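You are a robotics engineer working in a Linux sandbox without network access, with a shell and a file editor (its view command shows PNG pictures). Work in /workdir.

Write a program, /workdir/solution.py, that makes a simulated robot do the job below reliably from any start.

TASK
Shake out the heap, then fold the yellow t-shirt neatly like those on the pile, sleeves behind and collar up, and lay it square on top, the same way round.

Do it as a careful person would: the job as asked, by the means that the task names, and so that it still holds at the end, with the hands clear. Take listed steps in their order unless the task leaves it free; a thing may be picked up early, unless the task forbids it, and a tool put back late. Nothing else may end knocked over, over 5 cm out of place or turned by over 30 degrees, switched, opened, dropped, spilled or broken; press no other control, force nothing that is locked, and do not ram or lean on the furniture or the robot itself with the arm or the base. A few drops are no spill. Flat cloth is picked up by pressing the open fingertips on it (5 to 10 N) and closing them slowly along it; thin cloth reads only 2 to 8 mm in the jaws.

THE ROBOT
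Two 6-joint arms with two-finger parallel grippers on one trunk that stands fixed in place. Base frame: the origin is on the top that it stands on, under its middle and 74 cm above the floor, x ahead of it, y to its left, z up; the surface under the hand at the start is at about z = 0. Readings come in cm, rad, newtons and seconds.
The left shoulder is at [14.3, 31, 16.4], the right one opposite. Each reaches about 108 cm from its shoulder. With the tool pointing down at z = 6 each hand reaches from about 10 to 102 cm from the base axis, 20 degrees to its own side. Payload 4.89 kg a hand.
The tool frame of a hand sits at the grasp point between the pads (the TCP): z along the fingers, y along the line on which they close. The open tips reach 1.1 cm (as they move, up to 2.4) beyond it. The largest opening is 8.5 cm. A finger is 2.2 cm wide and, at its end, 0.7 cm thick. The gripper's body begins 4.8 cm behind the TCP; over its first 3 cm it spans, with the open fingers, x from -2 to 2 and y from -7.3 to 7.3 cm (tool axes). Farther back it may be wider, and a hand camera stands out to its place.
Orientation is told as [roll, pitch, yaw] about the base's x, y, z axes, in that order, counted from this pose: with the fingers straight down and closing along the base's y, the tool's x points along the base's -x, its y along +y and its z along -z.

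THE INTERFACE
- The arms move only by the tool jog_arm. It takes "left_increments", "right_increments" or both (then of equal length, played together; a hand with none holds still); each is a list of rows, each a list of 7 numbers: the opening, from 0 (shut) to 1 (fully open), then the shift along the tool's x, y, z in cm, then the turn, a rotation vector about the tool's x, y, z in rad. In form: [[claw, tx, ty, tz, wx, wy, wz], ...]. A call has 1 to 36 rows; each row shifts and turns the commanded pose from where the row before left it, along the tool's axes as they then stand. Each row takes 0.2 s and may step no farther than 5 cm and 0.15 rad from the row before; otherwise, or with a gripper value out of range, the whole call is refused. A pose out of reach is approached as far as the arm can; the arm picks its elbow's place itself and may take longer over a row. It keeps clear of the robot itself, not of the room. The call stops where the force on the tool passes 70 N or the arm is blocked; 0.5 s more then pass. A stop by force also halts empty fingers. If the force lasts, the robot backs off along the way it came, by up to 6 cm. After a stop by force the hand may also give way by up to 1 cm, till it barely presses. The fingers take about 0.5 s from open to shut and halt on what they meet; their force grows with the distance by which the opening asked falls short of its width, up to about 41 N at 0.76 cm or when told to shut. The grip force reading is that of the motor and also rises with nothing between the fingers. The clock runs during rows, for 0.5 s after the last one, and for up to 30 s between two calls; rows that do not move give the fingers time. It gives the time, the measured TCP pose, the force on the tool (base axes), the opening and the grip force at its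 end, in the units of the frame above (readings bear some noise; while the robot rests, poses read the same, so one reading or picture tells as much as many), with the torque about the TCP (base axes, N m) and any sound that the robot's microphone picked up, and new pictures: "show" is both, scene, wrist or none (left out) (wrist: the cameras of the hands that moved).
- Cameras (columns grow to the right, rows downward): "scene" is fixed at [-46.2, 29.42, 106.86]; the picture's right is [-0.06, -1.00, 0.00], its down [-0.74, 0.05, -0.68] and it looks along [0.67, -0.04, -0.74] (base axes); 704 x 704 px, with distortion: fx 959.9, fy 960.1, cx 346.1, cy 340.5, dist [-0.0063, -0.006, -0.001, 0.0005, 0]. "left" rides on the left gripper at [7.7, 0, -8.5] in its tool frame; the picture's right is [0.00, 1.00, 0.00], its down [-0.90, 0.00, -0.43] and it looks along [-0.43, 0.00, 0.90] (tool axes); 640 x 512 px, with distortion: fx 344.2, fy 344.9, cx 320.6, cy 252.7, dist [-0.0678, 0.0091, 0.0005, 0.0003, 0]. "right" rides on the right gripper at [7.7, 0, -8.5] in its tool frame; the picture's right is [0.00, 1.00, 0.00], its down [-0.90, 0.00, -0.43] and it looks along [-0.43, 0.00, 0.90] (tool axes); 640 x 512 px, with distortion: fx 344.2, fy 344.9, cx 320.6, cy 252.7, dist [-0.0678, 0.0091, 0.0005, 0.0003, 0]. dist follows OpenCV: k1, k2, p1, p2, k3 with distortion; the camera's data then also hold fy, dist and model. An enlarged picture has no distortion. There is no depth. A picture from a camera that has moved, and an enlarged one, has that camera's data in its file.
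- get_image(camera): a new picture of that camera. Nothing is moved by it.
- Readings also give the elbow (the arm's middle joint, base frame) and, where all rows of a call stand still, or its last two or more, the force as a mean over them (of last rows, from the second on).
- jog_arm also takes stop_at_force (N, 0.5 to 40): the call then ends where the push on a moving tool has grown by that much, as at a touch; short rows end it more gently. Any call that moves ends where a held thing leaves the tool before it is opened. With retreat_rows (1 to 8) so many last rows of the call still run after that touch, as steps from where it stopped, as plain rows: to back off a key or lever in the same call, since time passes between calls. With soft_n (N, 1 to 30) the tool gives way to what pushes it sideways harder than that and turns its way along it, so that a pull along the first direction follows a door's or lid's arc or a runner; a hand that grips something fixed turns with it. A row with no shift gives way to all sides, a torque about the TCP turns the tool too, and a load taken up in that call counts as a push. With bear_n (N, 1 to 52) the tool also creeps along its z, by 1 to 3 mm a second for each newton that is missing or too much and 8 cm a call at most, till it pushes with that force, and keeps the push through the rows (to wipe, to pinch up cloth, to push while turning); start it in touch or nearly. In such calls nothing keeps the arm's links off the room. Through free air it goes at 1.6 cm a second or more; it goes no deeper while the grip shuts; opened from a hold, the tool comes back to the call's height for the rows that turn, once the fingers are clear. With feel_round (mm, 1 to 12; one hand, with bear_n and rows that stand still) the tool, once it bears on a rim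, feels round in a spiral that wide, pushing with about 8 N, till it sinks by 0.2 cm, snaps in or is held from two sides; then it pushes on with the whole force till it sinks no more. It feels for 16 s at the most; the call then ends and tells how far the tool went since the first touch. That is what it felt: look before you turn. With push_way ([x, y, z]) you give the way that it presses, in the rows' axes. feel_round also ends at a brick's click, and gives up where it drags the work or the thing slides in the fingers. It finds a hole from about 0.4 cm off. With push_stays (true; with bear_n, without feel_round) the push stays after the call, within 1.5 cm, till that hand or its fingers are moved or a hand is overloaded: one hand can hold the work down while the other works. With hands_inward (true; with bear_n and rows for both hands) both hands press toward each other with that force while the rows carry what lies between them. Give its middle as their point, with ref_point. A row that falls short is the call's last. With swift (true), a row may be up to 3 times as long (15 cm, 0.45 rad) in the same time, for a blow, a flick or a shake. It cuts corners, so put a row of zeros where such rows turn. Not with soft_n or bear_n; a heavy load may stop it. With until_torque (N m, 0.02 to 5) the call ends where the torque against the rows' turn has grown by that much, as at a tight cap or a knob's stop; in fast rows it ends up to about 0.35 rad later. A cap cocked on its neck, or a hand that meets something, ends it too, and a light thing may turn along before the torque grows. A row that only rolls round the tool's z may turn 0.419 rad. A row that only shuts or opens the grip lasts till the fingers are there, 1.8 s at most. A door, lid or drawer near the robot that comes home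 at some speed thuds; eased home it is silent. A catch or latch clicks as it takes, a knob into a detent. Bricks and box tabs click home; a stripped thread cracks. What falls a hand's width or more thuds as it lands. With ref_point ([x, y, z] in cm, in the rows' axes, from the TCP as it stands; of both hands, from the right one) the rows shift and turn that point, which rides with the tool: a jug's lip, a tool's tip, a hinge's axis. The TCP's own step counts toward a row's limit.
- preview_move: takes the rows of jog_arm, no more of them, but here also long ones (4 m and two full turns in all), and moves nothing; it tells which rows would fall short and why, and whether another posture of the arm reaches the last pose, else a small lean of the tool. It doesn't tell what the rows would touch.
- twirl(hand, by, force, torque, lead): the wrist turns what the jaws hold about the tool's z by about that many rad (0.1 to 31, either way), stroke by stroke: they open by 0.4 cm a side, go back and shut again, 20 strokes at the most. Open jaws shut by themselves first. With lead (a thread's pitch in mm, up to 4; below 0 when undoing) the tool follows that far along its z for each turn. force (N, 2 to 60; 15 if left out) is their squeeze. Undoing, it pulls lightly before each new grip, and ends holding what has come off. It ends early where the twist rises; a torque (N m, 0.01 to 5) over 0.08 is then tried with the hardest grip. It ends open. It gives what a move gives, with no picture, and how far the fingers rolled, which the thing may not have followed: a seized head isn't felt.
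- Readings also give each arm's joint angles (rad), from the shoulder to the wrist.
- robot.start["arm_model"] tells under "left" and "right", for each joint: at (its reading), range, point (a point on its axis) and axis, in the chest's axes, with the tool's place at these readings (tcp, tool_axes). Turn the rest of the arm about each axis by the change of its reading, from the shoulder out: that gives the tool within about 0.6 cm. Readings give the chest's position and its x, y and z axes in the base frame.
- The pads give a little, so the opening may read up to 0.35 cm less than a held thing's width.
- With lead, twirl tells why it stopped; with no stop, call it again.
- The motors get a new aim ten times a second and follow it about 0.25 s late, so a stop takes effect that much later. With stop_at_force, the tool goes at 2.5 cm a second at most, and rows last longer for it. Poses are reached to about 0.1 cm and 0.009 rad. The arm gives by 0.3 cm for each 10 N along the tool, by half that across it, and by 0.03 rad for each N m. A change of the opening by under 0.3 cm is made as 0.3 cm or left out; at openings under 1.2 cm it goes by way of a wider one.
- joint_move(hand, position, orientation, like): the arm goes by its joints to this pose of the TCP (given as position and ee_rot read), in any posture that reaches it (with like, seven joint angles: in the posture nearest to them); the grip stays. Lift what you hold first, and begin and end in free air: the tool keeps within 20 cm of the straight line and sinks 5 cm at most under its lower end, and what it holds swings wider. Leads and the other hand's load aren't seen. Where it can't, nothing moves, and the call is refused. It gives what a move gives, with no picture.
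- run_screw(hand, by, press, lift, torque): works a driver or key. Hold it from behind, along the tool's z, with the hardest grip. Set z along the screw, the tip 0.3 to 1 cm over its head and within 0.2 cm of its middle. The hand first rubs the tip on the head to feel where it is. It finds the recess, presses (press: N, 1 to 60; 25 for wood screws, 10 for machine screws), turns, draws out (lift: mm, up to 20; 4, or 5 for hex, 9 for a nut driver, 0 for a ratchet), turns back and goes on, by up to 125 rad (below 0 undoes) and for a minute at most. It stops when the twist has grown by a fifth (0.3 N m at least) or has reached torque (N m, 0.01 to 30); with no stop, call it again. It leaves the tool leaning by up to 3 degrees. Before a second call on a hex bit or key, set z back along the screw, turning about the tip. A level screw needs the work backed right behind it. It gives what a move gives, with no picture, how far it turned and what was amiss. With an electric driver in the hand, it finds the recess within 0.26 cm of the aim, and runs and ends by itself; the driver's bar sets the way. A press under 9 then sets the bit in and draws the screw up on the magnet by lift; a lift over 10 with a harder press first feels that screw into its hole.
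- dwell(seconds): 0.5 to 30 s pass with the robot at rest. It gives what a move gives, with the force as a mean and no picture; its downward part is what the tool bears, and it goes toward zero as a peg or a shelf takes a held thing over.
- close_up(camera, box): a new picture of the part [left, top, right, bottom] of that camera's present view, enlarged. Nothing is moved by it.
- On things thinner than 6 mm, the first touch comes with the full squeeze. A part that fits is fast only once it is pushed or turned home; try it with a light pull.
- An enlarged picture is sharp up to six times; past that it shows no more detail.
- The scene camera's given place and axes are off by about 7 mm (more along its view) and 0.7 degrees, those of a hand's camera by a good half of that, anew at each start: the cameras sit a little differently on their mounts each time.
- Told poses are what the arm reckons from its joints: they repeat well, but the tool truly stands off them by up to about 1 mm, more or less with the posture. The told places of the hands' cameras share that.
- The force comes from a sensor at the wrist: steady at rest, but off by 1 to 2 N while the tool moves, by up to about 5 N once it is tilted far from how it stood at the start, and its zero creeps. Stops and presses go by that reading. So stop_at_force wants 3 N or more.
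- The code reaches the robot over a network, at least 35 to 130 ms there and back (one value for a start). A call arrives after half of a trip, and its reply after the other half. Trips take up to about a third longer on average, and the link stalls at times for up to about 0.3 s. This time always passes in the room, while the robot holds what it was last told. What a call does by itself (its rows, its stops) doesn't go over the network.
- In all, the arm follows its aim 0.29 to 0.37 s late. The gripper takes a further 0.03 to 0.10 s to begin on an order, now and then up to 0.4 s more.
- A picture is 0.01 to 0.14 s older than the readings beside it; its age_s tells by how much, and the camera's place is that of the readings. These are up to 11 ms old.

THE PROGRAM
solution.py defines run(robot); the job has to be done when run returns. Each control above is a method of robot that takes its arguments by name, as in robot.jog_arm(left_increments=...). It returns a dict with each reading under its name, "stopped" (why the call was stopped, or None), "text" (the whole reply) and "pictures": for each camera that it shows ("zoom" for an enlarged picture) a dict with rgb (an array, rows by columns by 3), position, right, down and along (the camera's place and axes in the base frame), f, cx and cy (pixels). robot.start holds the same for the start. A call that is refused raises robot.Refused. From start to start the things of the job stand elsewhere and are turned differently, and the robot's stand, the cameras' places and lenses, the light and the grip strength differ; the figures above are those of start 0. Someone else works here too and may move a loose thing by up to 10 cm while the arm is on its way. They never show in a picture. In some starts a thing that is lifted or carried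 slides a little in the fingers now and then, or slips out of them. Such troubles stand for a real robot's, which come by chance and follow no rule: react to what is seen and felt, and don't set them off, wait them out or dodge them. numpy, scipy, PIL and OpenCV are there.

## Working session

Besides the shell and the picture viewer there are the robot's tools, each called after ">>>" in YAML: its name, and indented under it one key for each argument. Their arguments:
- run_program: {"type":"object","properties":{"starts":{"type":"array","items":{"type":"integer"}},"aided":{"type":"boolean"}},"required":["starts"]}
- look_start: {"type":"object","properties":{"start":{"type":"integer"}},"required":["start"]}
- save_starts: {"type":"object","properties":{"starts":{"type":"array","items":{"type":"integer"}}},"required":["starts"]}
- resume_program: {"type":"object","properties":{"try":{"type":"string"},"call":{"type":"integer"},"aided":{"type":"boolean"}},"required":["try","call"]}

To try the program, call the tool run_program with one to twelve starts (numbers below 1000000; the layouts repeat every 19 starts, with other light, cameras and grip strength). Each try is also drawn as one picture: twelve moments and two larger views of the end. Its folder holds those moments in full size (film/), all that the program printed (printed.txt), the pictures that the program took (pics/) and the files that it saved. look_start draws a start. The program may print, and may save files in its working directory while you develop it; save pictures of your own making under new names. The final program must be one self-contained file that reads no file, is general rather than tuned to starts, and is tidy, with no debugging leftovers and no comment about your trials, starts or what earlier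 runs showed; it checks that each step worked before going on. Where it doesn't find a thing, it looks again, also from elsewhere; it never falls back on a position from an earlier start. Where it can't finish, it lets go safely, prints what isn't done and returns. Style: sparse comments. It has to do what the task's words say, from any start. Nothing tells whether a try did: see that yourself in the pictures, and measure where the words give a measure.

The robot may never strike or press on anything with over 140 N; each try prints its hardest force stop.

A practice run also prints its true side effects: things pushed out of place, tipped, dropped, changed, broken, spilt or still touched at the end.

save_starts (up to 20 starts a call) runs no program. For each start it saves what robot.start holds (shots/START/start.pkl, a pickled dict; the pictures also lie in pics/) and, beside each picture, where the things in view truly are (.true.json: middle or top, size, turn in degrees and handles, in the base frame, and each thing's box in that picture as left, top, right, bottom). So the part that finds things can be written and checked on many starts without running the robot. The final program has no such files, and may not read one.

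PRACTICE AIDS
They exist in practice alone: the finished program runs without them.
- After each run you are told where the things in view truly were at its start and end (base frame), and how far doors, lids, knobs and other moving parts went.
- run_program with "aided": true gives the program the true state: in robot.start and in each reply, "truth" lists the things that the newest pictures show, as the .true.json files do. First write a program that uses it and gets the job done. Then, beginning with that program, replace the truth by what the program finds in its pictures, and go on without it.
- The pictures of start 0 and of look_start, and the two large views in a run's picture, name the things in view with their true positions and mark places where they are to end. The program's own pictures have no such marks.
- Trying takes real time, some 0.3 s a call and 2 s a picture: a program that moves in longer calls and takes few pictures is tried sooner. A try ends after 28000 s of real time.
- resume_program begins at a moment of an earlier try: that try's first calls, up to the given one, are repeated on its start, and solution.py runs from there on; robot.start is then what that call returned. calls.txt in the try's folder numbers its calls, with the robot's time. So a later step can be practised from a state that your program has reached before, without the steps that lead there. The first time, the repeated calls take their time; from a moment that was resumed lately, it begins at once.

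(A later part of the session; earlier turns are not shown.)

```bash
cd /workdir && sed -n 1,420p src/c_job.py
```

```text
# ---------------------------------------------------------------- the job

SIDE = {"left": 1, "right": -1}
PARK = {"left": (vec(32, 32, 58), tool(-20, 5), 0.5), "right": (vec(38, -22, 38), tool(10, -5), 0.5)}


class Grip:
    """A pinch from above: where, with which tool axes, how it sweeps inward while it shuts, and how high the cloth and its support are."""

    def __init__(self, centre, axes, inward, sweep=0.0, height=0.7, floor=0.0):
        self.centre, self.axes, self.inward, self.sweep, self.height, self.floor = centre, axes, inward, sweep, height, floor

    def over(self):
        return at(self.centre, self.height + 1) - 11 * self.axes[:, 2], self.axes, 0.5

    def down(self, opening=4.2):
        rise = self.height + 0.2 + 1.1 * abs(self.axes[2, 0]) + opening / 2 * abs(self.axes[2, 1])
        return at(self.centre, rise) - tip_reach(opening) * self.axes[:, 2], self.axes, opening / FULL_OPENING

    def way(self):
        low = tips(at(self.centre, self.floor + 0.3), self.axes, 0.5)
        return [self.over(), blend(self.over(), low, 0.6), low]


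def closing_along(way, slack=(0, -20, 20), leans=(0, -15, 15, -30, 30, -42, 42)):
    """Cost and axes of tools that close about along a level direction."""
    yaws = [(abs(off), wrap(heading(way) + off + flip)) for off in slack for flip in (-90, 90)]
    return [(off / 30 + abs(lean) / 25 + abs(yaw) / 300, tool(yaw, lean)) for off, yaw in yaws for lean in leans]


class Job:
    def __init__(self, robot):
        self.hands = Hands(robot)
        self.lane, self.laid = 19.0, np.zeros((2, 2))

    # ------------------------------------------------------------ looking

    def view(self, hand, z=0.6):
        return Plan(self.hands.picture(hand), z, self.hands.walls)

    def withdraw(self):
        H = self.hands
        if any(H.claw[h] < 0.25 for h in HANDS):
            H.play({h: [(*H.pose(h)[:2], max(0.35, H.claw[h]))] for h in HANDS})
        low = [h for h in HANDS if H.position(h)[2] < 11]
        if low:
            H.play(H.trace({h: [(H.position(h) - 4 * H.axes(h)[:, 2] + 2 * UP,), (H.position(h) - 7 * H.axes(h)[:, 2] + 5 * UP,)] for h in low}))

    def look(self, z=0.6):
        """The shirt from above, with both hands out of the way."""
        H = self.hands
        self.withdraw()
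        shirt = None
        for hand, x, y, lean in (("left", 42, self.lane - 1, -14), ("left", 40, 34, -20), ("right", 42, -14, -20), ("left", 42, 12, -30)):
            H.travel({hand: (vec(x, y, 50), tool(0, lean), 1.0), OTHER[hand]: PARK[OTHER[hand]]})
            shirt = self.view(hand, z).cloth() or shirt
            if shirt and shirt.whole:
                break
        if not shirt:
            raise Trouble("the yellow shirt is not to be seen")
        keep(H, shirt, "look")  #dbg
        if H.pile and self.pile_moved(shirt.plan):
            self.find_pile()
        return shirt

    def pile_moved(self, plan):
        pile = self.hands.pile
        top = plan.coloured()
        return top and np.mean(pile.outside(np.c_[plan.raised(top.points, pile.shape.plan.z), np.zeros(len(top.points))]) > 2) > 0.05

    def aim(self, hands, target, height, offsets=((0, 0), (6, 0), (6, 6), (11, 0), (11, 8))):
        """Puts a hand's camera about above a place, with the fingers out of the picture's middle; tells which hand."""
        H, found = self.hands, []
        for hand in hands:
            options = []
            for offset in offsets:
                for yaw in (0, 30, -30, 60, -60, 90, -90):
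                    for lean in (-12, -24):
                        R = tool(yaw, lean)
                        p = at(target + offset, height) - R @ vec(7.7, 0, -8.5)
                        options.append((np.linalg.norm(offset) / 4 + abs(yaw) / 90 + abs(lean + 12) / 30, [(p, R, 1.0)]))
            ways, room = H.choose({hand: options}, 3)
            found.append((room, hand, ways[hand][0]))
            if room > 2:
                break
        _, hand, pose = max(found, key=lambda f: f[0])
        H.travel({hand: pose})
        return hand

    def pile_top(self, near):
        """The top shirt of the pile, seen from right above."""
        H = self.hands
        z = H.pile.shape.plan.z if H.pile else 6.0
        for _ in range(3):
            self.aim(["right"], near, 44 + z)
            top = self.view("right", z).coloured()
            if not top:
                return None
            near = top.middle
            if top.whole and np.linalg.norm(near - top.plan.eye[:2]) < 15:
                break
        return top

    def find_pile(self, near=None):
        H = self.hands
        near = H.pile.frame.origin if H.pile else near
        for place in ([] if near is None else [near]) + [vec(24, -22), vec(36, -34), vec(36, -4)]:
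            top = self.pile_top(place)
            if top:
                break
        else:
            raise Trouble("the pile is not to be seen")
        if not H.pile:
            H.travel({"right": (H.position("right") + vec(6, 17, 0), H.axes("right"), 1.0)})
            aside = self.view("right", top.plan.z).coloured()
            if not aside or np.linalg.norm(aside.middle - top.middle) > 5:
                raise Trouble("the pile is not to be seen from two sides")
            top = Plan(top.plan.picture, height_of(top, aside), H.walls).coloured() or top
        H.pile = Pile(top)
        keep(H, top, "pile")  #dbg
        print("pile", H.pile.frame.origin.round(1), round(heading(H.pile.frame.axis), 1), np.round([H.pile.length, H.pile.width, H.pile.top], 1))  #dbg
        self.lane = float(np.clip(self.pile_edge(19, 31) + 26, 18.5, max(18.5, min(24, H.walls[1] - 35.5))))

    def pile_edge(self, near, far):
        """How far to the left the pile reaches between two values of x."""
        outline = self.hands.pile.shape.outline
        return outline[(outline[:, 0] > near) & (outline[:, 0] < far), 1].max(initial=-30)

    def survey(self):
        H = self.hands
        H.travel({"left": (vec(42, 20, 54), tool(0, -12), 1.0), "right": PARK["right"]})
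        picture = H.picture("left")
        H.walls = Plan(picture, 0, H.walls).walls()
        print("walls", H.walls.round(1))  #dbg
        plan = Plan(picture, 5, H.walls)
        heap, pile = plan.cloth(), plan.coloured()
        self.find_pile(pile and pile.middle)
        return heap or self.look(5)

    # ------------------------------------------------------------ gripping

    def plan(self, options, enough=2.0, others=()):
        """Of each hand's (cost, way, grip) options the best, as ways and grips; where that is tight, other sets are tried."""
        best = None
        for choices in chain([options], others):
            ways, room = self.hands.choose(choices, enough)
            if not best or room > best[0] + 0.3:
                best = room, ways, {h: next(o[2] for o in choices[h] if o[1] is ways[h]) for h in choices}
            if room > 0.3:
                break
        if best[0] < -0.3:
            raise Trouble("the arms cannot reach there")
        return best[1:]

    def pinch(self, grips, opening=4.2, force=8):
        """Presses the open fingertips on the cloth and shuts them slowly; a miss is tried again farther in."""
        H = self.hands
        H.travel({h: grip.over() for h, grip in grips.items()})
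        for _ in range(3):
            H.go({h: [grip.down(opening)] for h, grip in grips.items()}, 3.5)
            shut = np.r_[np.zeros(4), np.linspace(0, 1, 7)[1:], 1, 1]
            rows = {h: [(H.position(h) + 0.06 * (i % 2) * H.axes(h)[:, 0] + at(grip.inward, 0) * grip.sweep * lead, H.axes(h), (1 - k) * opening / FULL_OPENING)
                        for i, (k, lead) in enumerate(zip(shut, np.r_[shut[1:], 1]))] for h, grip in grips.items()}
            if not H.play(rows, bear_n=force):
                H.play({h: [H.pose(h)[:2] + (0,)] for h in grips})
            note(H, "pinched")  #dbg
            grips = {h: Grip(g.centre + 0.6 * g.inward, g.axes, g.inward, 0.6 * g.sweep, g.height) for h, g in grips.items() if H.width(h) < 0.15}
            if not grips:
                return
            H.go({h: [(H.position(h) - 2 * H.axes(h)[:, 2], None, 0.5)] for h in grips})
            opening += 0.4
        raise Trouble("the fingers did not catch the cloth")

    def carry(self, ways, step=3.5):
        """Goes along the ways from where the hands are shut in them, and pauses where they open."""
        shut = [i for i, pose in enumerate(next(iter(ways.values()))) if pose[2] == 0]
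        first, last = shut[0], shut[-1] + 1
        self.hands.go({h: way[first:last] for h, way in ways.items()}, step)
        note(self.hands, "carried")  #dbg
        self.hands.go({h: [way[last], (None,), *way[last + 1:]] for h, way in ways.items()}, 3)

    def shake(self, hands, depth):
        H = self.hands
        H.play({h: [(H.position(h) - depth * k * UP, H.axes(h), 0) for k in (1, 0, 1, 0, 0)] for h in hands}, swift=True)

    def take_heap(self, heap):
        """Takes the heap by its top, or presses on it and pinches if it is low; tells with which hand."""
        H = self.hands
        for _ in range(4):
            middle = heap.middle
            floor = H.pile.top * (H.pile.outside(at(middle, 0)) < 2)
            tools = [(lean / 25 + abs(yaw - 20) / 60, tipped(tool(yaw), direction(way), lean))
                     for yaw, (lean, way) in product((20, 50, -10, -40), [(0, 0), *product((12, 24, 36), range(0, 360, 45))])]
            options = [(cost, [(at(middle, floor + 9.5) - k * R[:, 2], R, 0.7) for k in (9, 0)], None) for cost, R in tools]
            for hand in HANDS[::1 if middle[1] > 0 else -1]:
                H.travel({OTHER[hand]: PARK[OTHER[hand]]})
                ways, room = H.choose({hand: options})
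                if room > 0.3:
                    break
            way = ways[hand]
            H.travel({hand: (way[0][0] + 8 * UP, way[0][1], 1.0)})
            seen = self.view(hand, 5).cloth()
            keep(H, seen, "heap")  #dbg
            if seen and np.linalg.norm(seen.middle - middle) < 5:
                H.go({hand: way})
                H.play({hand: [(*H.pose(hand)[:2], 0)]})
                note(H, "top")  #dbg
                if not H.holds(hand):
                    grips = [(cost, Grip(middle, R, vec(0, 0), height=floor + 4, floor=floor)) for cost, R in tools]
                    self.pinch(self.plan({hand: [(cost, grip.way(), grip) for cost, grip in grips]})[1], force=6)
                return hand
            heap = self.look(5)
        raise Trouble("the heap does not stay where it was seen")

    def corner_options(self, hand, shirt, corner, extra=0.0):
        inward = shirt.inward(corner, 5)
        tools = closing_along(perp(inward), (0, -25, 25, -50, 50, 75, -75), (0, -20, 20, -35, 35))
        grips = [(cost + extra, Grip(corner + 2.5 * inward, R, inward, height=1.0)) for cost, R in tools]
        return [(cost, grip.way() + [(vec(45, 20 * SIDE[hand], 35), *self.hoist(hand)[0][1:])], grip) for cost, grip in grips]

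    def take_corner(self, hand, shirt, merit):
        """Pinches a corner of the outline that has a high merit and is within reach; tells where."""
        merit = merit + 1.5 * np.minimum(shirt.sharpness(10), 1.3)
        peaks = np.flatnonzero(merit == ndimage.maximum_filter1d(merit, 33, mode="wrap"))
        options = [o for i in peaks[np.argsort(-merit[peaks])][:3]
                   for o in self.corner_options(hand, shirt, shirt.outline[i], 1.5 * (merit.max() - merit[i]))]
        grips = self.plan({hand: options})[1]
        self.pinch(grips, 4.5)
        return grips[hand].centre

    def take_pair(self, shirt):
        """Pinches two corners far apart, but not the two that the shirt was last laid by; tells whether there were such."""
        pairs = [np.array(pair) for pair in permutations(shirt.corners(), 2) if pair[0][1] > pair[1][1] + 10]
        spans = [np.linalg.norm(pair[0] - pair[1]) * (np.linalg.norm(pair - self.laid, axis=1).max() > 8) for pair in pairs]
        wide = [pairs[i] for i in np.argsort(spans)[::-1][:4] if spans[i] > max(42, max(spans) - 5)]
        print("    pairs", [(p.round(1).tolist(), np.linalg.norm(p[0] - p[1]).round(1)) for p in wide])  #dbg
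        options = ({h: self.corner_options(h, shirt, corner) for h, corner in zip(HANDS, pair)} for pair in wide)
        try:
            grips = self.plan(next(options), others=options)[1]
        except (Trouble, StopIteration):
            return False
        self.pinch(grips, 4.5)
        return True

    # ------------------------------------------------------------ shaking out

    @staticmethod
    def hoist(hand):
        return [(vec(45, 5, 35), tool(-30 * SIDE[hand], 10), 0), (vec(47, 3, 66), tool(-50 * SIDE[hand], 45), 0)]

    def pass_on(self, holder, taker, short=False):
        """Hangs the shirt up, shakes it and lays it in a line; the taker pinches the far end. Tells the line's length."""
        H, s, free = self.hands, SIDE[taker], OTHER[holder]
        ways = {holder: [(None,), H.backed(holder, 14)] + self.hoist(holder)}
        if H.claw[free] == 0:
            ways[free] = [(H.position(free) - 6 * H.axes(free)[:, 2], None, 0.6), blend(H.pose(free), PARK[free], 0.7), PARK[free]]
        H.go(ways)
        self.shake([holder], 12)
        high, low = tool(-55 * SIDE[holder], 45), tool(-20 * SIDE[holder])
        if s < 0:
            way = [(vec(49, -11, 55), high), (vec(47, 37, 3.5), low)]
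        elif short:
            way = [(vec(45, 18, 50), high), (vec(45, 14, 36), turned(high, low, 0.3)), (vec(51, -16, 3.5), low)]
        else:
            way = [(vec(44, 24, 55), high), (vec(52, -24, 3.5), low)]
        H.go({holder: way})
        note(H, "laid")  #dbg
        held = H.position(holder)[:2]
        if holder == taker:
            self.withdraw()
        H.travel({taker: (vec(50, 6 + 14 * s, 42), tool(0, -15), 1.0)})
        shirt = self.view(taker, 1.0).cloth()
        if not shirt:
            raise Trouble("the yellow shirt is not where it was laid")
        keep(H, shirt, "line")  #dbg
        reach = np.linalg.norm(shirt.outline - held, axis=1)
        end = self.take_corner(taker, shirt, reach - 0.12 * shirt.outline[:, 0])
        print("    length", np.linalg.norm(end - held).round(1))  #dbg
        return np.linalg.norm(end - held)

    def lay_across(self):
        """Lifts the shirt by the two corners held, draws it taut, shakes it and lays it out towards the far side."""
        H = self.hands
        span = min(np.linalg.norm(H.position("left") - H.position("right")), 52)
        left = float(np.clip(self.pile_edge(15, 34) + 43, 37, max(37, H.walls[1] - 17)))
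        H.go({h: [H.backed(h, 10), (vec(44, left - 3 - span * (s < 0), 50), tool(-50 * s, 10), 0)] for h, s in SIDE.items()})
        H.play(H.trace({"right": [(vec(44, left - 58, 50),)]}, 1), stop_at_force=4)
        note(H, "taut")  #dbg
        span = H.position("left")[1] - H.position("right")[1] - 1
        self.shake(HANDS, 10)
        options = {}
        for h, s in SIDE.items():
            y, end = left - span * (s < 0), H.walls[0] - 10.5
            options[h] = []
            for (first, x), yaw, last in product(((-25, 25), (-25, 28), (-10, 31)), (30, 10), (25, 10)):
                near = tipped(tool(-30 * s), (1, 0), first)
                way = [(vec(x, y - 3, 37), near, 0), (vec(x + 2, y - 3, 30), near, 0), (vec(end, y, 3.5), tipped(tool(-yaw * s), (1, 0), last), 0)]
                way.insert(2, blend(way[1], way[2], 0.7))
                options[h].append(((x - 25) / 2 + abs(yaw - 30) / 40 + abs(last - 25) / 30, way, None))
        H.go(self.plan(options, 1.5)[0])
        note(H, "across")  #dbg
        self.laid = np.array([H.position(h)[:2] for h in HANDS])

    def shake_out(self, hand):
        """From the corner that this hand holds to the lowest one, till the two lie far apart; then out onto the table."""
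        for _ in range(3):
            if self.pass_on(hand, OTHER[hand]) > 46:
                break
            hand = OTHER[hand]
        self.lay_across()

    def lay_by_shoulders(self, shirt, ends, half):
        """Lifts the shirt by its shoulders, shakes it and draws it down with the collar near; tells whether they were in reach."""
        H = self.hands

        def pose(s, x, z, lean=0, claw=0):
            return tips(vec(x, self.lane + s * (half - 0.5), z), tipped(tool(-90 * s, 0.4 * z * (s < 0)), (1, 0), lean), claw)

        options = {}
        for h, s in SIDE.items():
            inward = shirt.inward(ends[s], 3)
            options[h] = []
            for off, lean in product((0, -20, 20, -40, 40), (0, 15, -15, 30, -30)):
                grip = Grip(ends[s] + 0.9 * inward, tool(heading(inward) - 90 * s + off, lean), inward)
                options[h].append((abs(off) / 20 + abs(lean) / 25, grip.way() + [pose(s, 38, 48)], grip))
        try:
            grips = self.plan(options)[1]
        except Trouble:
            return False
        self.pinch(grips, force=7)
        length = HEM[0] + 2.4 - 0.58 * half
        far = min(H.walls[0] - 8, length + 14.5)
        H.go({h: [H.backed(h, 10), pose(s, 38, length + 8)] for h, s in SIDE.items()})
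        self.shake(HANDS, 8)
        self.carry({h: [pose(s, far, length + 5, 25), pose(s, far, length + 1.5, 25), pose(s, 36, 21, -10), pose(s, 22, 5, -36), pose(s, 17.5, 1.8, -45),
                        pose(s, 17.5, 1.8, -45, 0.3), pose(s, 17.5, 4, -47, 0.3), pose(s, 24, 11, -40, 0.3)] for h, s in SIDE.items()}, 4.8)
        return True

    def lay_by_hem(self, corners):
        """Lifts the shirt by its hem, shakes it and draws it out from the robot, so that collar and sleeves trail flat."""
        H = self.hands
        hem = Frame(corners[-1], -perp(corners[1] - corners[-1]))
        inset = max(2.0, (max(corners[1][0], corners[-1][0]) - H.walls[0] + 6.5) / hem.axis[0])

        def pose(s, x, z, lean, half=14.2, claw=0):
            return tips(vec(x, self.lane + s * half, z), tipped(tool(0, lean), (0, 1), 0.5 * z * (s < 0)), claw)

        options = {}
        for h, s in SIDE.items():
            centre = corners[s] - inset * hem.axis - 0.7 * s * hem.side
            grips = [(abs(off) / 20 + lean / 30, Grip(centre, tool(heading(hem.axis) + off, lean), -s * hem.side, 2.1))
                     for off, lean in product((0, 15, -15), (0, 15, 21, 27, 34))]
            options[h] = [(cost, grip.way(), grip) for cost, grip in grips]
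        self.pinch(self.plan(options)[1])
        length, end = HEM[0] - inset, H.walls[0] - 3.5 - inset
        H.go({h: [H.backed(h, 10), pose(s, 36, length + 8, -10)] for h, s in SIDE.items()})
        self.shake(HANDS, 8)
        # The opened fingers brush outward, which lays the gripped corners flat.
        self.carry({h: [pose(s, 17.5, length + 6, -28), pose(s, 18, length + 1.5, -28), pose(s, 36, 25, 0), pose(s, end - 3, 5, 28), pose(s, end, 1.5, 32),
                        pose(s, end, 1.5, 32, claw=0.3), pose(s, end, 1.5, 32, 18.5, 0.3), pose(s, end - 5, 9, 32, 18.5, 0.3)] for h, s in SIDE.items()}, 4.8)

    def spread(self, shirt, anew):
        """Works on the shirt till it lies flat on its front with the collar near; gives its shape and frame."""
        H, last = self.hands, []
        for turn in range(14):
            neck = shirt.area > 600 and find_neck(shirt)
            face_up = shoulders = None
            if neck:
                frame, side = neck
                a, b = frame.local(shirt.blots).T
                face_up = np.sum((a > 4) & (a < 22) & (np.abs(b) < 9)) > 8 * Plan.SCALE ** 2
                flat = not face_up and (last[-1:] == ["shoulders"] if turn else not anew) and lies_flat(shirt, frame)
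                if flat and abs(heading(flat.axis)) < 7 and abs(flat.origin[1] - self.lane) < 4:
                    return shirt, flat
                shoulders = last[-1:] != ["shoulders"] and find_shoulders(shirt, frame, side)
            hem = last[-2:] != ["hem", "hem"] and find_hem(shirt)
            if H.now["time_s"] > 215: raise Trouble("enough")  #dbg
            last.append(None)
            if face_up:
                # Which hand holds which sleeve decides the face that comes to lie up.
                side = side or -1
                hand = "left" if side < 0 else "right"
                self.take_corner(hand, shirt, -np.linalg.norm(shirt.outline - frame.place(mirrored(CUFF, side)), axis=1))
                self.shake_out(hand)
            elif shoulders and self.lay_by_shoulders(shirt, *shoulders):
                last[-1] = "shoulders"
            elif hem:
                self.lay_by_hem(hem)
                last[-1] = "hem"
            elif self.take_pair(shirt):
                self.lay_across()
            elif shirt.area < 340 or H.pile.outside(at(shirt.middle, 0)) < 2:
                self.pass_on(self.take_heap(shirt), "left", short=True)
                self.shake_out("left")
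            else:
                self.take_corner("left", shirt, np.linalg.norm(shirt.outline - shirt.middle, axis=1) + 0.2 * shirt.outline[:, 1])
                self.shake_out("left")
            shirt = self.look()
        raise Trouble("the shirt would not lie flat")

    # ------------------------------------------------------------ folding

    @staticmethod
    def turning(crease, s, edges, sleeve):
        """Options for taking the shirt's side at one of the (cost, place) edges and turning it over the crease."""
        out, options = s * crease.side, []
        tools = [(cost, R, 2.1) for cost, R in closing_along(out, (0, -20, 20, -40, 40), (0, -15, 15, -30, 30) if sleeve else (0, 15, 21, 27))]
        if sleeve:
            tools += [(cost + 3, R, 0.0) for cost, R in closing_along(crease.axis, (0,), (0, -20, 20))]
        low = (2.3 if sleeve else 1.6) + 0.8 * (s > 0)
        for (cost, R, sweep), (extra, edge) in product(tools, edges):
            grip = Grip(edge - (1.0 if sweep else 2.2) * out, R, -out, sweep, 1.2 if sleeve else 0.7)
            r = (grip.centre - crease.origin) @ out - sweep
            pivot = grip.centre - (sweep + r) * out
            r = max(r, 3.5)
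            arc = [(r * u, 1.2 + r * z) for u, z in ((0.87, 0.42), (0.5, 0.8), (0, 1), (-0.38, 0.87), (-0.77, 0.5))]
            arc += [(-r - 0.3, low + 0.5), (-r, low)]
            for share in (1, 0.5, 0):
```

```bash
cd /workdir && sed -n 421,900p src/c_job.py
```

```text
                way = [tips(at(pivot + u * out, z), tipped(R, out, share * roll)) for (u, z), roll in zip(arc, (-5, 0, 8, 16, 24, 32, 35))]
                # The opened fingers brush on, which lays the gripped edge flat.
                way += [tips(at(pivot - (r + u) * out, low + z), way[-1][1], 0.3) for u, z in ((0, 0), (3, 0.5), (4, 8))]
                options.append((cost + (1 - share) * (1 if sleeve else 3) + extra, grip.way() + way, grip))
        return options

    def fold_side(self, shirt, frame, s):
        """Turns one side with its sleeve over; gives the crease. That runs inward, since the hem half widens again when it hangs."""
        H = self.hands
        a, b = frame.local(shirt.outline).T
        b = s * b
        end = min(np.median(a[(a > 35) & (np.abs(b) < 9)]) - 2.5, (H.walls[0] - 7.5 - frame.place((0, s * HEM[1]))[0]) / frame.axis[0])
        spots = [np.argmax(np.where(np.abs(a - station) < 1, b, -99)) for station in (10, 12.5, 15, 17.5)]
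        # A sleeve that is turned far under would reach out beyond a wide crease.
        line = H.pile.width / 2 - np.clip(19.3 - b[spots[1]], 0.4, 1.4)
        top, bottom = frame.place([(12.5, s * line), (44, s * (H.pile.width / 2 - 2.6))])
        crease = Frame(top, bottom - top)
        cuff = [(0.3 * abs(a[i] - 12.5) + 0.3 * (b.max() - b[i]), shirt.outline[i]) for i in spots]
        sleeve = self.turning(crease, s, cuff, True)
        hem = self.turning(crease, s, [(0, frame.place((end, s * b[np.abs(a - end) < 1].max())))], False)
        ways, grips = self.plan({"left": sleeve, "right": hem}, 1.3, [{"left": hem, "right": sleeve}, {"left": sleeve}])
        print("    line", round(line, 1), "sleeve", b[spots].round(1))  #dbg
        for h in ways: print("   ", h, grips[h].centre.round(1), euler(grips[h].axes), euler(ways[h][-1][1]))  #dbg
        self.pinch(grips)
        self.carry(ways)
        return crease

    def tuck_in(self, tip, out, excess):
        """Takes a sleeve's tip by its top layer and moves it onto the folded side."""
        options = []
        for cost, R in closing_along(perp(out), (0, -20, 20), (0, -20, 20, -35, 35)):
            grip = Grip(tip - 4 * out, R, -out, height=2.5)
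            way = [tips(at(grip.centre - u * out, z), R, claw) for u, z, claw in
                   ((1, 5, 0), (excess + 3.5, 5, 0), (excess + 4, 3.5, 0), (excess + 4, 3.5, 0.3), (excess + 5, 10, 0.3))]
            options.append((cost, grip.way() + way, grip))
        ways, grips = self.plan({"left": options}, 1.3)
        self.pinch(grips, 3.4, 4)
        self.carry(ways)

    def fold_sides(self, shirt, frame):
        stations = np.arange(-6, 32)
        for s in (-1, 1):
            outline = frame.local(shirt.outline[::4])
            fixed = outline[(np.abs(outline[:, 1]) < 6) & (outline[:, 0] < 5) | (s * outline[:, 1] < -6) & (outline[:, 0] < 43)]
            crease = self.fold_side(shirt, frame, s)
            for tucked in (False, True):
                shirt = self.look(1.3)
                edge = s * flanks(shirt, crease, stations)[s > 0]
                bulge = (edge - np.median(edge[(stations > 8) & (stations < 20)]))[stations < 10]
                print("    side", s, "edge", edge[::3].round(1), "bulge", bulge.max().round(1), "hem", frame.local(shirt.outline)[:, 0].max().round(1), frame.origin.round(1), round(heading(frame.axis), 1))  #dbg
                if edge.min() < -3.5 or np.median(edge) > 1.2 or edge.max() > (2.0 if tucked else 4.5):
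                    raise Trouble("a side did not fold over neatly")
                if tucked or bulge.max() < 1.4:
                    break
                i = np.argmax(bulge)
                self.tuck_in(crease.place((stations[i], s * edge[i])), s * crease.side, bulge[i])
            frame = shirt.fit(frame, fixed)
        return shirt, frame

    def fold_up(self, shirt, frame):
        """Carries the hem over towards the collar."""
        H = self.hands
        a, b = frame.local(shirt.points).T
        hem = min(np.percentile(a[np.abs(b - 5 * s) < 2], 99) for s in (1, -1))
        station = min(hem - 1.7, (H.walls[0] - 6.3 - frame.origin[0]) / frame.axis[0])
        edges = flanks(shirt, frame, [station])
        options = {}
        for h, s in SIDE.items():
            # The tool is rolled so that its outer finger runs on the table and scoops up all layers.
            centre = frame.place((station, edges[s > 0][0] - 0.7 * s))
            grips = [(abs(off) / 20 + lean / 30 + abs(roll - 22) / 6,
                      Grip(centre, tipped(tool(heading(frame.axis) + off, lean), -s * frame.side, roll), -s * frame.side, 0.9, 0.8))
                     for off, lean, roll in product((0, 15, -15), (20, 27, 34), (10, 16, 22, 27))]
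            options[h] = [(cost, grip.way() + [tips(at(centre + grip.sweep * grip.inward, 0.5), grip.axes)], grip) for cost, grip in grips]
        grips = self.plan(options)[1]
        for h in grips: print("   ", h, grips[h].centre.round(1), euler(grips[h].axes))  #dbg
        # The stiff layers take up some length in the fold and in a bend ahead of the fingers.
        travel = 2 * (station - H.pile.length - 3.8)
        held = {h: frame.local(grip.centre + grip.sweep * grip.inward) for h, grip in grips.items()}
        half = (held["left"][1] - held["right"][1]) / 2
        for h, s in SIDE.items():
            end = vec(held[h][0] - travel, s * half + b[(a > 5) & (a < 20)].mean())
            options[h] = []
            for off, lean, roll in product((0, 15, -15), (15, 0, -15, -30), (10, 18, 26)):
                Q = tipped(tool(heading(frame.axis) + off, lean), -s * frame.side, roll)
                way = [tips(at(frame.place(held[h] + (end - held[h]) * (1 - np.cos(np.pi * u)) / 2), 1.5 + 3 * u + 0.3 * travel * np.sin(np.pi * u)),
                            turned(grips[h].axes, Q, u)) for u in np.linspace(0, 1, 7)[1:]]
                way += [tips(at(frame.place(end + (k, 0)), z), Q, 0.3) for k, z in ((0, 4.5), (0, 10), (4, 14))]
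                options[h].append((abs(off) / 20 + (15 - lean) / 30 + roll / 30, way, None))
        ways = self.plan(options, 1.5)[0]
        print("    land", [euler(ways[h][-1][1]) for h in HANDS])  #dbg
        self.pinch(grips, force=10)
        self.carry(ways)
        packet = self.look(2.0)
        a, b = frame.local(packet.points).T
        print("    packet a", np.percentile(a, [0, 99.5]).round(1), "b", np.percentile(b, [1, 99]).round(1), "nose", [np.percentile(a[np.abs(b - 6.5 * s) < 1.5], 99).round(1) for s in (1, -1)], "hem", hem.round(1), "station", round(station, 1))  #dbg
        if abs(np.ptp(a) - H.pile.length + 1) > 4.5 or np.ptp(b) > H.pile.width + 2.5:
            raise Trouble("the hem did not fold up neatly")
        return packet

    # ------------------------------------------------------------ stacking

    def stack(self, packet, frame, half=7.2):
        """Lifts the packet by its fold and drapes it backwards over the pile, which turns its front up."""
        H = self.hands
        self.find_pile()
        pile = H.pile
        a, b = frame.local(packet.points).T
        middle = np.percentile(b, [2, 98]).mean()
        fold = {s: np.percentile(a[np.abs(b - middle - s * half) < 1.5], 99) for s in (1, -1)}
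        grips = {h: Grip(frame.place((fold[s] - 1, middle + s * half)), tipped(tool(heading(frame.axis) - 90 * s, 12), -frame.axis, 15), -frame.axis, 1.5, 2.0) for h, s in SIDE.items()}
        front, rear = pile.length / 2, 2.4 - pile.length / 2
        steps = ((front + 6, 24, 0), (front + 3.5, 20.5, 0.2), (front - 4.5, 17.5, 0.5), (-1.5, 12, 0.85), (rear + 3, 7, 1), (rear, 3.2, 1))
        options = {}
        for h, s in SIDE.items():
            b = s * half + 0.7 * middle
            upright, options[h] = tool(heading(pile.frame.axis) - 90 * s, 12), []
            for twist, (lean, way) in product((0, -20, 20), [(0, 0), *product((18, 35, 50), range(-180, 180, 20))]):
                R = tipped(tool(heading(pile.frame.axis) - 90 * s + twist), direction(way), lean)
                poses = [tips(at(pile.frame.place((a, b)), pile.top + z), turned(upright, R, u)) for a, z, u in steps]
                poses += [tips(at(pile.frame.place((rear + a, b)), pile.top + z), R, 0.3) for a, z in ((0, 3.2), (-1, 7.5), (1.5, 14))]
                options[h].append((abs(twist) / 25 + lean / 30, poses, None))
        ways = self.plan(options)[0]
        print("    place", [euler(ways[h][-1][1]) for h in HANDS])  #dbg
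        self.pinch(grips, 4.6, 9)
        H.go({h: [tips(at(g.centre - k * frame.axis, z), g.axes) for k, z in ((3, 10), (6, 20), (3, pile.top + 24))] for h, g in grips.items()}, 3.5)
        H.go({h: ways[h][:2] for h in HANDS}, 3.5)
        H.picture("left"); tell(H)  #dbg
        self.carry({h: ways[h][2:] for h in HANDS}, 3)
        H.go({h: [(H.position(h) + vec(7, 7, 14), None, 1.0)] for h in HANDS})

    def check_stack(self):
        H, pile = self.hands, self.hands.pile
        H.travel({"left": PARK["left"]})
        pile.top += 3.5
        shirt = self.view(self.aim(["right"], pile.frame.origin, pile.top + 42), pile.top - 2).cloth()
        if not shirt:
            raise Trouble("the shirt is not on the pile")
        keep(H, shirt, "end")  #dbg
        seen = np.percentile(pile.frame.local(shirt.outline), [1, 99], axis=0)
        off = seen - np.outer((-0.5, 0.5), (pile.length, pile.width))
        print("    edges off (rear, right / front, left)", off.round(1).tolist(), "fill", round(shirt.area / np.prod(seen[1] - seen[0]), 2))  #dbg
        if np.abs(off).max() > 2.5:
            raise Trouble("the shirt does not lie square on the pile")

    # ------------------------------------------------------------ the whole job

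    def let_go(self):
        """Lowers what is held to the table before the hands open."""
        H = self.hands
        high = [h for h in HANDS if H.holds(h) and H.position(h)[2] > 12]
        try:
            if high:
                H.go({h: [(vec(46, H.position(h)[1], H.position(h)[2]),), (vec(48, H.position(h)[1], 8),)] for h in high})
        except Trouble:
            pass
        self.withdraw()

    def attempt(self, keep_hold, anew):
        H = self.hands
        holders = [h for h in HANDS if H.holds(h)]
        if holders and keep_hold:
            self.shake_out(holders[0])
        else:
            self.let_go()
        shirt, frame = self.fold_sides(*self.spread(self.look() if H.pile else self.survey(), anew))
        self.stack(self.fold_up(shirt, frame), frame)
        self.check_stack()


def run(robot):
    job, reasons = Job(robot), [None, ""]
    for _ in range(8):
        try:
            job.attempt("slipped" in reasons[-1], reasons[-1] == reasons[-2])
            print("The yellow shirt lies folded on the pile.")
            return
        except (Trouble, robot.Refused) as trouble:
            reasons.append(str(trouble))
            print("Trying again:", trouble)
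            note(job.hands, "trouble")  #dbg
            if job.hands.now["time_s"] > 130: break  #dbg
    print("Not done: the shirt is not folded on the pile, because", reasons[-1])
    job.let_go()
```

```bash
cd /workdir && cat src/dbg.py && cat tools/ends.py tools/lg.sh tools/b.sh tools/pick.py && ls runs | tail -30 && python tools/ends.py runs/026_*
```

```text
import pickle, time
T0 = time.time()
COUNT = [0]
def euler(R): return Rotation.from_matrix(R @ DOWN).as_euler("xyz", degrees=True).round(0)
def note(H, tag):
    L = H.now
    print(f"[{time.time()-T0:.0f}|{L['time_s']:.0f}] {tag}", *[f"{h[0]}{np.round(L[h+'_position'],1).tolist()} F{L[h+'_force']} w{L[h+'_width']}" for h in HANDS])
def tell(H):
    for t in H.truth or []:
        if t["name"].startswith("yellow"):
            print("    truth H", t["own_corners"][:2], "S", t["own_corners"][2:], "N", t["neck"], "open", t["lies_open"], "top", t["top_z"], *(("box", t["corners"]) if t["lies_open"] < 0.33 and t["centre"][2] > 6 else ()))
        if t["name"].startswith("folded blue") and t["centre"] != getattr(H, "blue", None):
            H.blue = t["centre"]; print("    truth blue", t["centre"], t["yaw"] + 90)
def keep(H, shape, tag):
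    if not shape: return
    COUNT[0] += 1
    plan = shape.plan
    name = f"v{COUNT[0]:02d}_{tag}"
    pickle.dump(dict(plan.picture, truth=H.truth, walls=H.walls), open(name + ".pkl", "wb"))
    im = np.clip(plan.colour * 190, 0, 255).astype(np.uint8)[..., ::-1].copy()
    cv2.polylines(im, [plan.pixel(shape.outline).round().astype(np.int32)], True, (0, 160, 0), 1)
    if H.pile:
        box = H.pile.frame.place(np.array([(1, 1), (1, -1), (-1, -1), (-1, 1)]) * (H.pile.length / 2, H.pile.width / 2))
        cv2.polylines(im, [plan.pixel(plan.lowered(box, plan.z if tag == "end" else H.pile.top)).round().astype(np.int32)], True, (255, 0, 255), 1)
    for t in H.truth or []:
        if t["name"].startswith("yellow"):
            for s, p in zip("HHSSN", t["own_corners"] + [t["neck"]]):
                u = plan.pixel(np.array(p[:2])).round().astype(int)
                cv2.circle(im, tuple(u.tolist()), 2, (255, 0, 0), -1); cv2.putText(im, s, tuple((u + 3).tolist()), 0, 0.45, (255, 0, 0), 1)
    cv2.imwrite(name + ".png", im[30:450, 160:780])
    print(f"  {name} area {shape.area:.0f}"); tell(H)
def why(H, paths):
    N = "base sh up el fore w1 w2 w3 palm cam box heel tips".split(); r = Arm.RADII; best = (99,)
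    x, y = H.walls + (-1.5, 1.2)
    rails = np.array([[(*end, z), (x, y, z)] for end in ((x, -90), (-50, y)) for z in (13, 17)])
    F = {h: H.follow(h, [paths.get(h) or [H.pose(h)]]) for h in HANDS}
    def see(g, *tag):
        nonlocal best
        i = int(np.argmin(g))
        if g[i] < best[0]: best = (round(float(g[i]), 1), *tag, i)
    for h in paths:
        L = F[h][0][0]
        for k in range(1, 13):
            see((H.walls + (-1, 1.5) - L[:, k, :, :2] - r[k]).min((1, 2)), h, "wall", N[k]); see(gap(L[:, k:k+1], r[k:k+1], rails, np.full(4, 3.0)), h, "rail", N[k]); see(gap(L[:, k:k+1], r[k:k+1], MAST, MAST_RADII), h, "mast", N[k])
            if H.pile: see((H.pile.outside(L[:, k, :1] + np.linspace(0, 1, 5)[:, None] * (L[:, k, 1:] - L[:, k, :1])) - r[k]).min(1), h, "pile", N[k])
            if 3 <= k < 11: see((L[:, k, :, 2] - r[k]).min(1) + 1.5, h, "table", N[k])
            if k >= 6: see(gap(L[:, k:k+1], r[k:k+1] + Arm.GUARD[k - 6], L[:, :3], r[:3]), h, "own", N[k])
            if k >= 8: see(gap(L[:, k:k+1], r[k:k+1] + Arm.FOREARM_GUARD[k - 8], L[:, 4:5], r[4:5]), h, "ownfore", N[k])
        see(F[h][1] + 0.05, h, "joint/reach")
    A, B = F["left"][0][0], F["right"][0][0]
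    if H.apart(A, B) < best[0]:
        for a in range(13):
            for b in range(13):
                see(gap(A[:, a:a+1], r[a:a+1], B[:, b:b+1], r[b:b+1]) - 3, "arms", N[a] + "-" + N[b])
    return best
import sys, glob, pickle; sys.path.insert(0,'/workdir/tools')
from geo import *
import re
from mont import mont
ims=[]; labs=[]
for r in sys.argv[1:]:
    fs=sorted(glob.glob(r+'/v*_end.pkl'))
    if not fs: continue
    txt=open(r+'/printed.txt').read()
    m=re.findall(r'^pile \[ *([-\d.]+) +([-\d.]+) *\] ([-\d.]+)',txt,re.M)[-1]; cx,cy,ang=map(float,m)
    for f in fs[-1:]:
        res=18
        im=ortho(load(f),cx-18,cx+18,cy-18,cy+18,res,7.6,grid=False).astype(np.float32)
        im=np.clip(im*(215/max(np.percentile(im,97),1)),0,255).astype(np.uint8)
        c=im.shape[0]/2
        im=cv2.warpAffine(im,cv2.getRotationMatrix2D((c,c),-ang,1),im.shape[:2])
        for d,col in ((0,(255,0,255)),(1.5,(0,160,0))):
            cv2.rectangle(im,(int(c-(10.75+d)*res),int(c-(12.2+d-0.3)*res)),(int(c+(10.75+d)*res),int(c+(12.2+d-0.3)*res)),col,1)
        ims.append(im); labs.append(r)
mont(ims,'/workdir/view/ends.png',min(3,len(ims)),600,labs)
#!/bin/bash
for d in "$@"; do echo "== $d"; grep -v "choose\|truth\|^left_\|^right_\|^left $\|^right\|^rig\|^left$\|  v[0-9][0-9]_pile\|_heap" runs/$d/printed.txt | sed 's/np.float64//g; s/array//g; s/ F\[/F[/g; s/, /,/g' | cut -c1-${W:-150}; done
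#!/bin/bash
cd /workdir; tools/mk.sh src/a_motion.py src/b_see.py src/dbg.py src/c_job.py
"""pick.py out cols width r0 r1 c0 c1 spec... ; spec = run:tag:index"""
import sys,glob,cv2,numpy as np; sys.path.insert(0,'/workdir/tools')
from mont import mont
out,cols,w,r0,r1,c0,c1=sys.argv[1],*map(int,sys.argv[2:8]); ims=[];labs=[]
for sp in sys.argv[8:]:
    r,tag,i=sp.split(':'); fs=sorted(glob.glob(f'/workdir/runs/{r}/v*_{tag}.png'))
    try: f=fs[int(i)]; ims.append(cv2.imread(f)[r0:r1,c0:c1]); labs.append(r[-7:]+' '+f.split('/')[-1][:-4])
    except IndexError: ims.append(np.zeros((r1-r0,c1-c0,3),np.uint8)); labs.append('')
mont(ims,f'/workdir/view/{out}.png',cols,w,labs)
022_start31
022_start33
022_start35
022_start37
023_start33
024_start19
025_start38
025_start39
025_start40
025_start41
025_start42
025_start43
025_start44
025_start45
025_start46
025_start48
025_start51
025_start55
026_start57
026_start59
026_start62
026_start63
026_start64
026_start66
026_start67
026_start68
026_start69
026_start72
026_start73
026_start75
```

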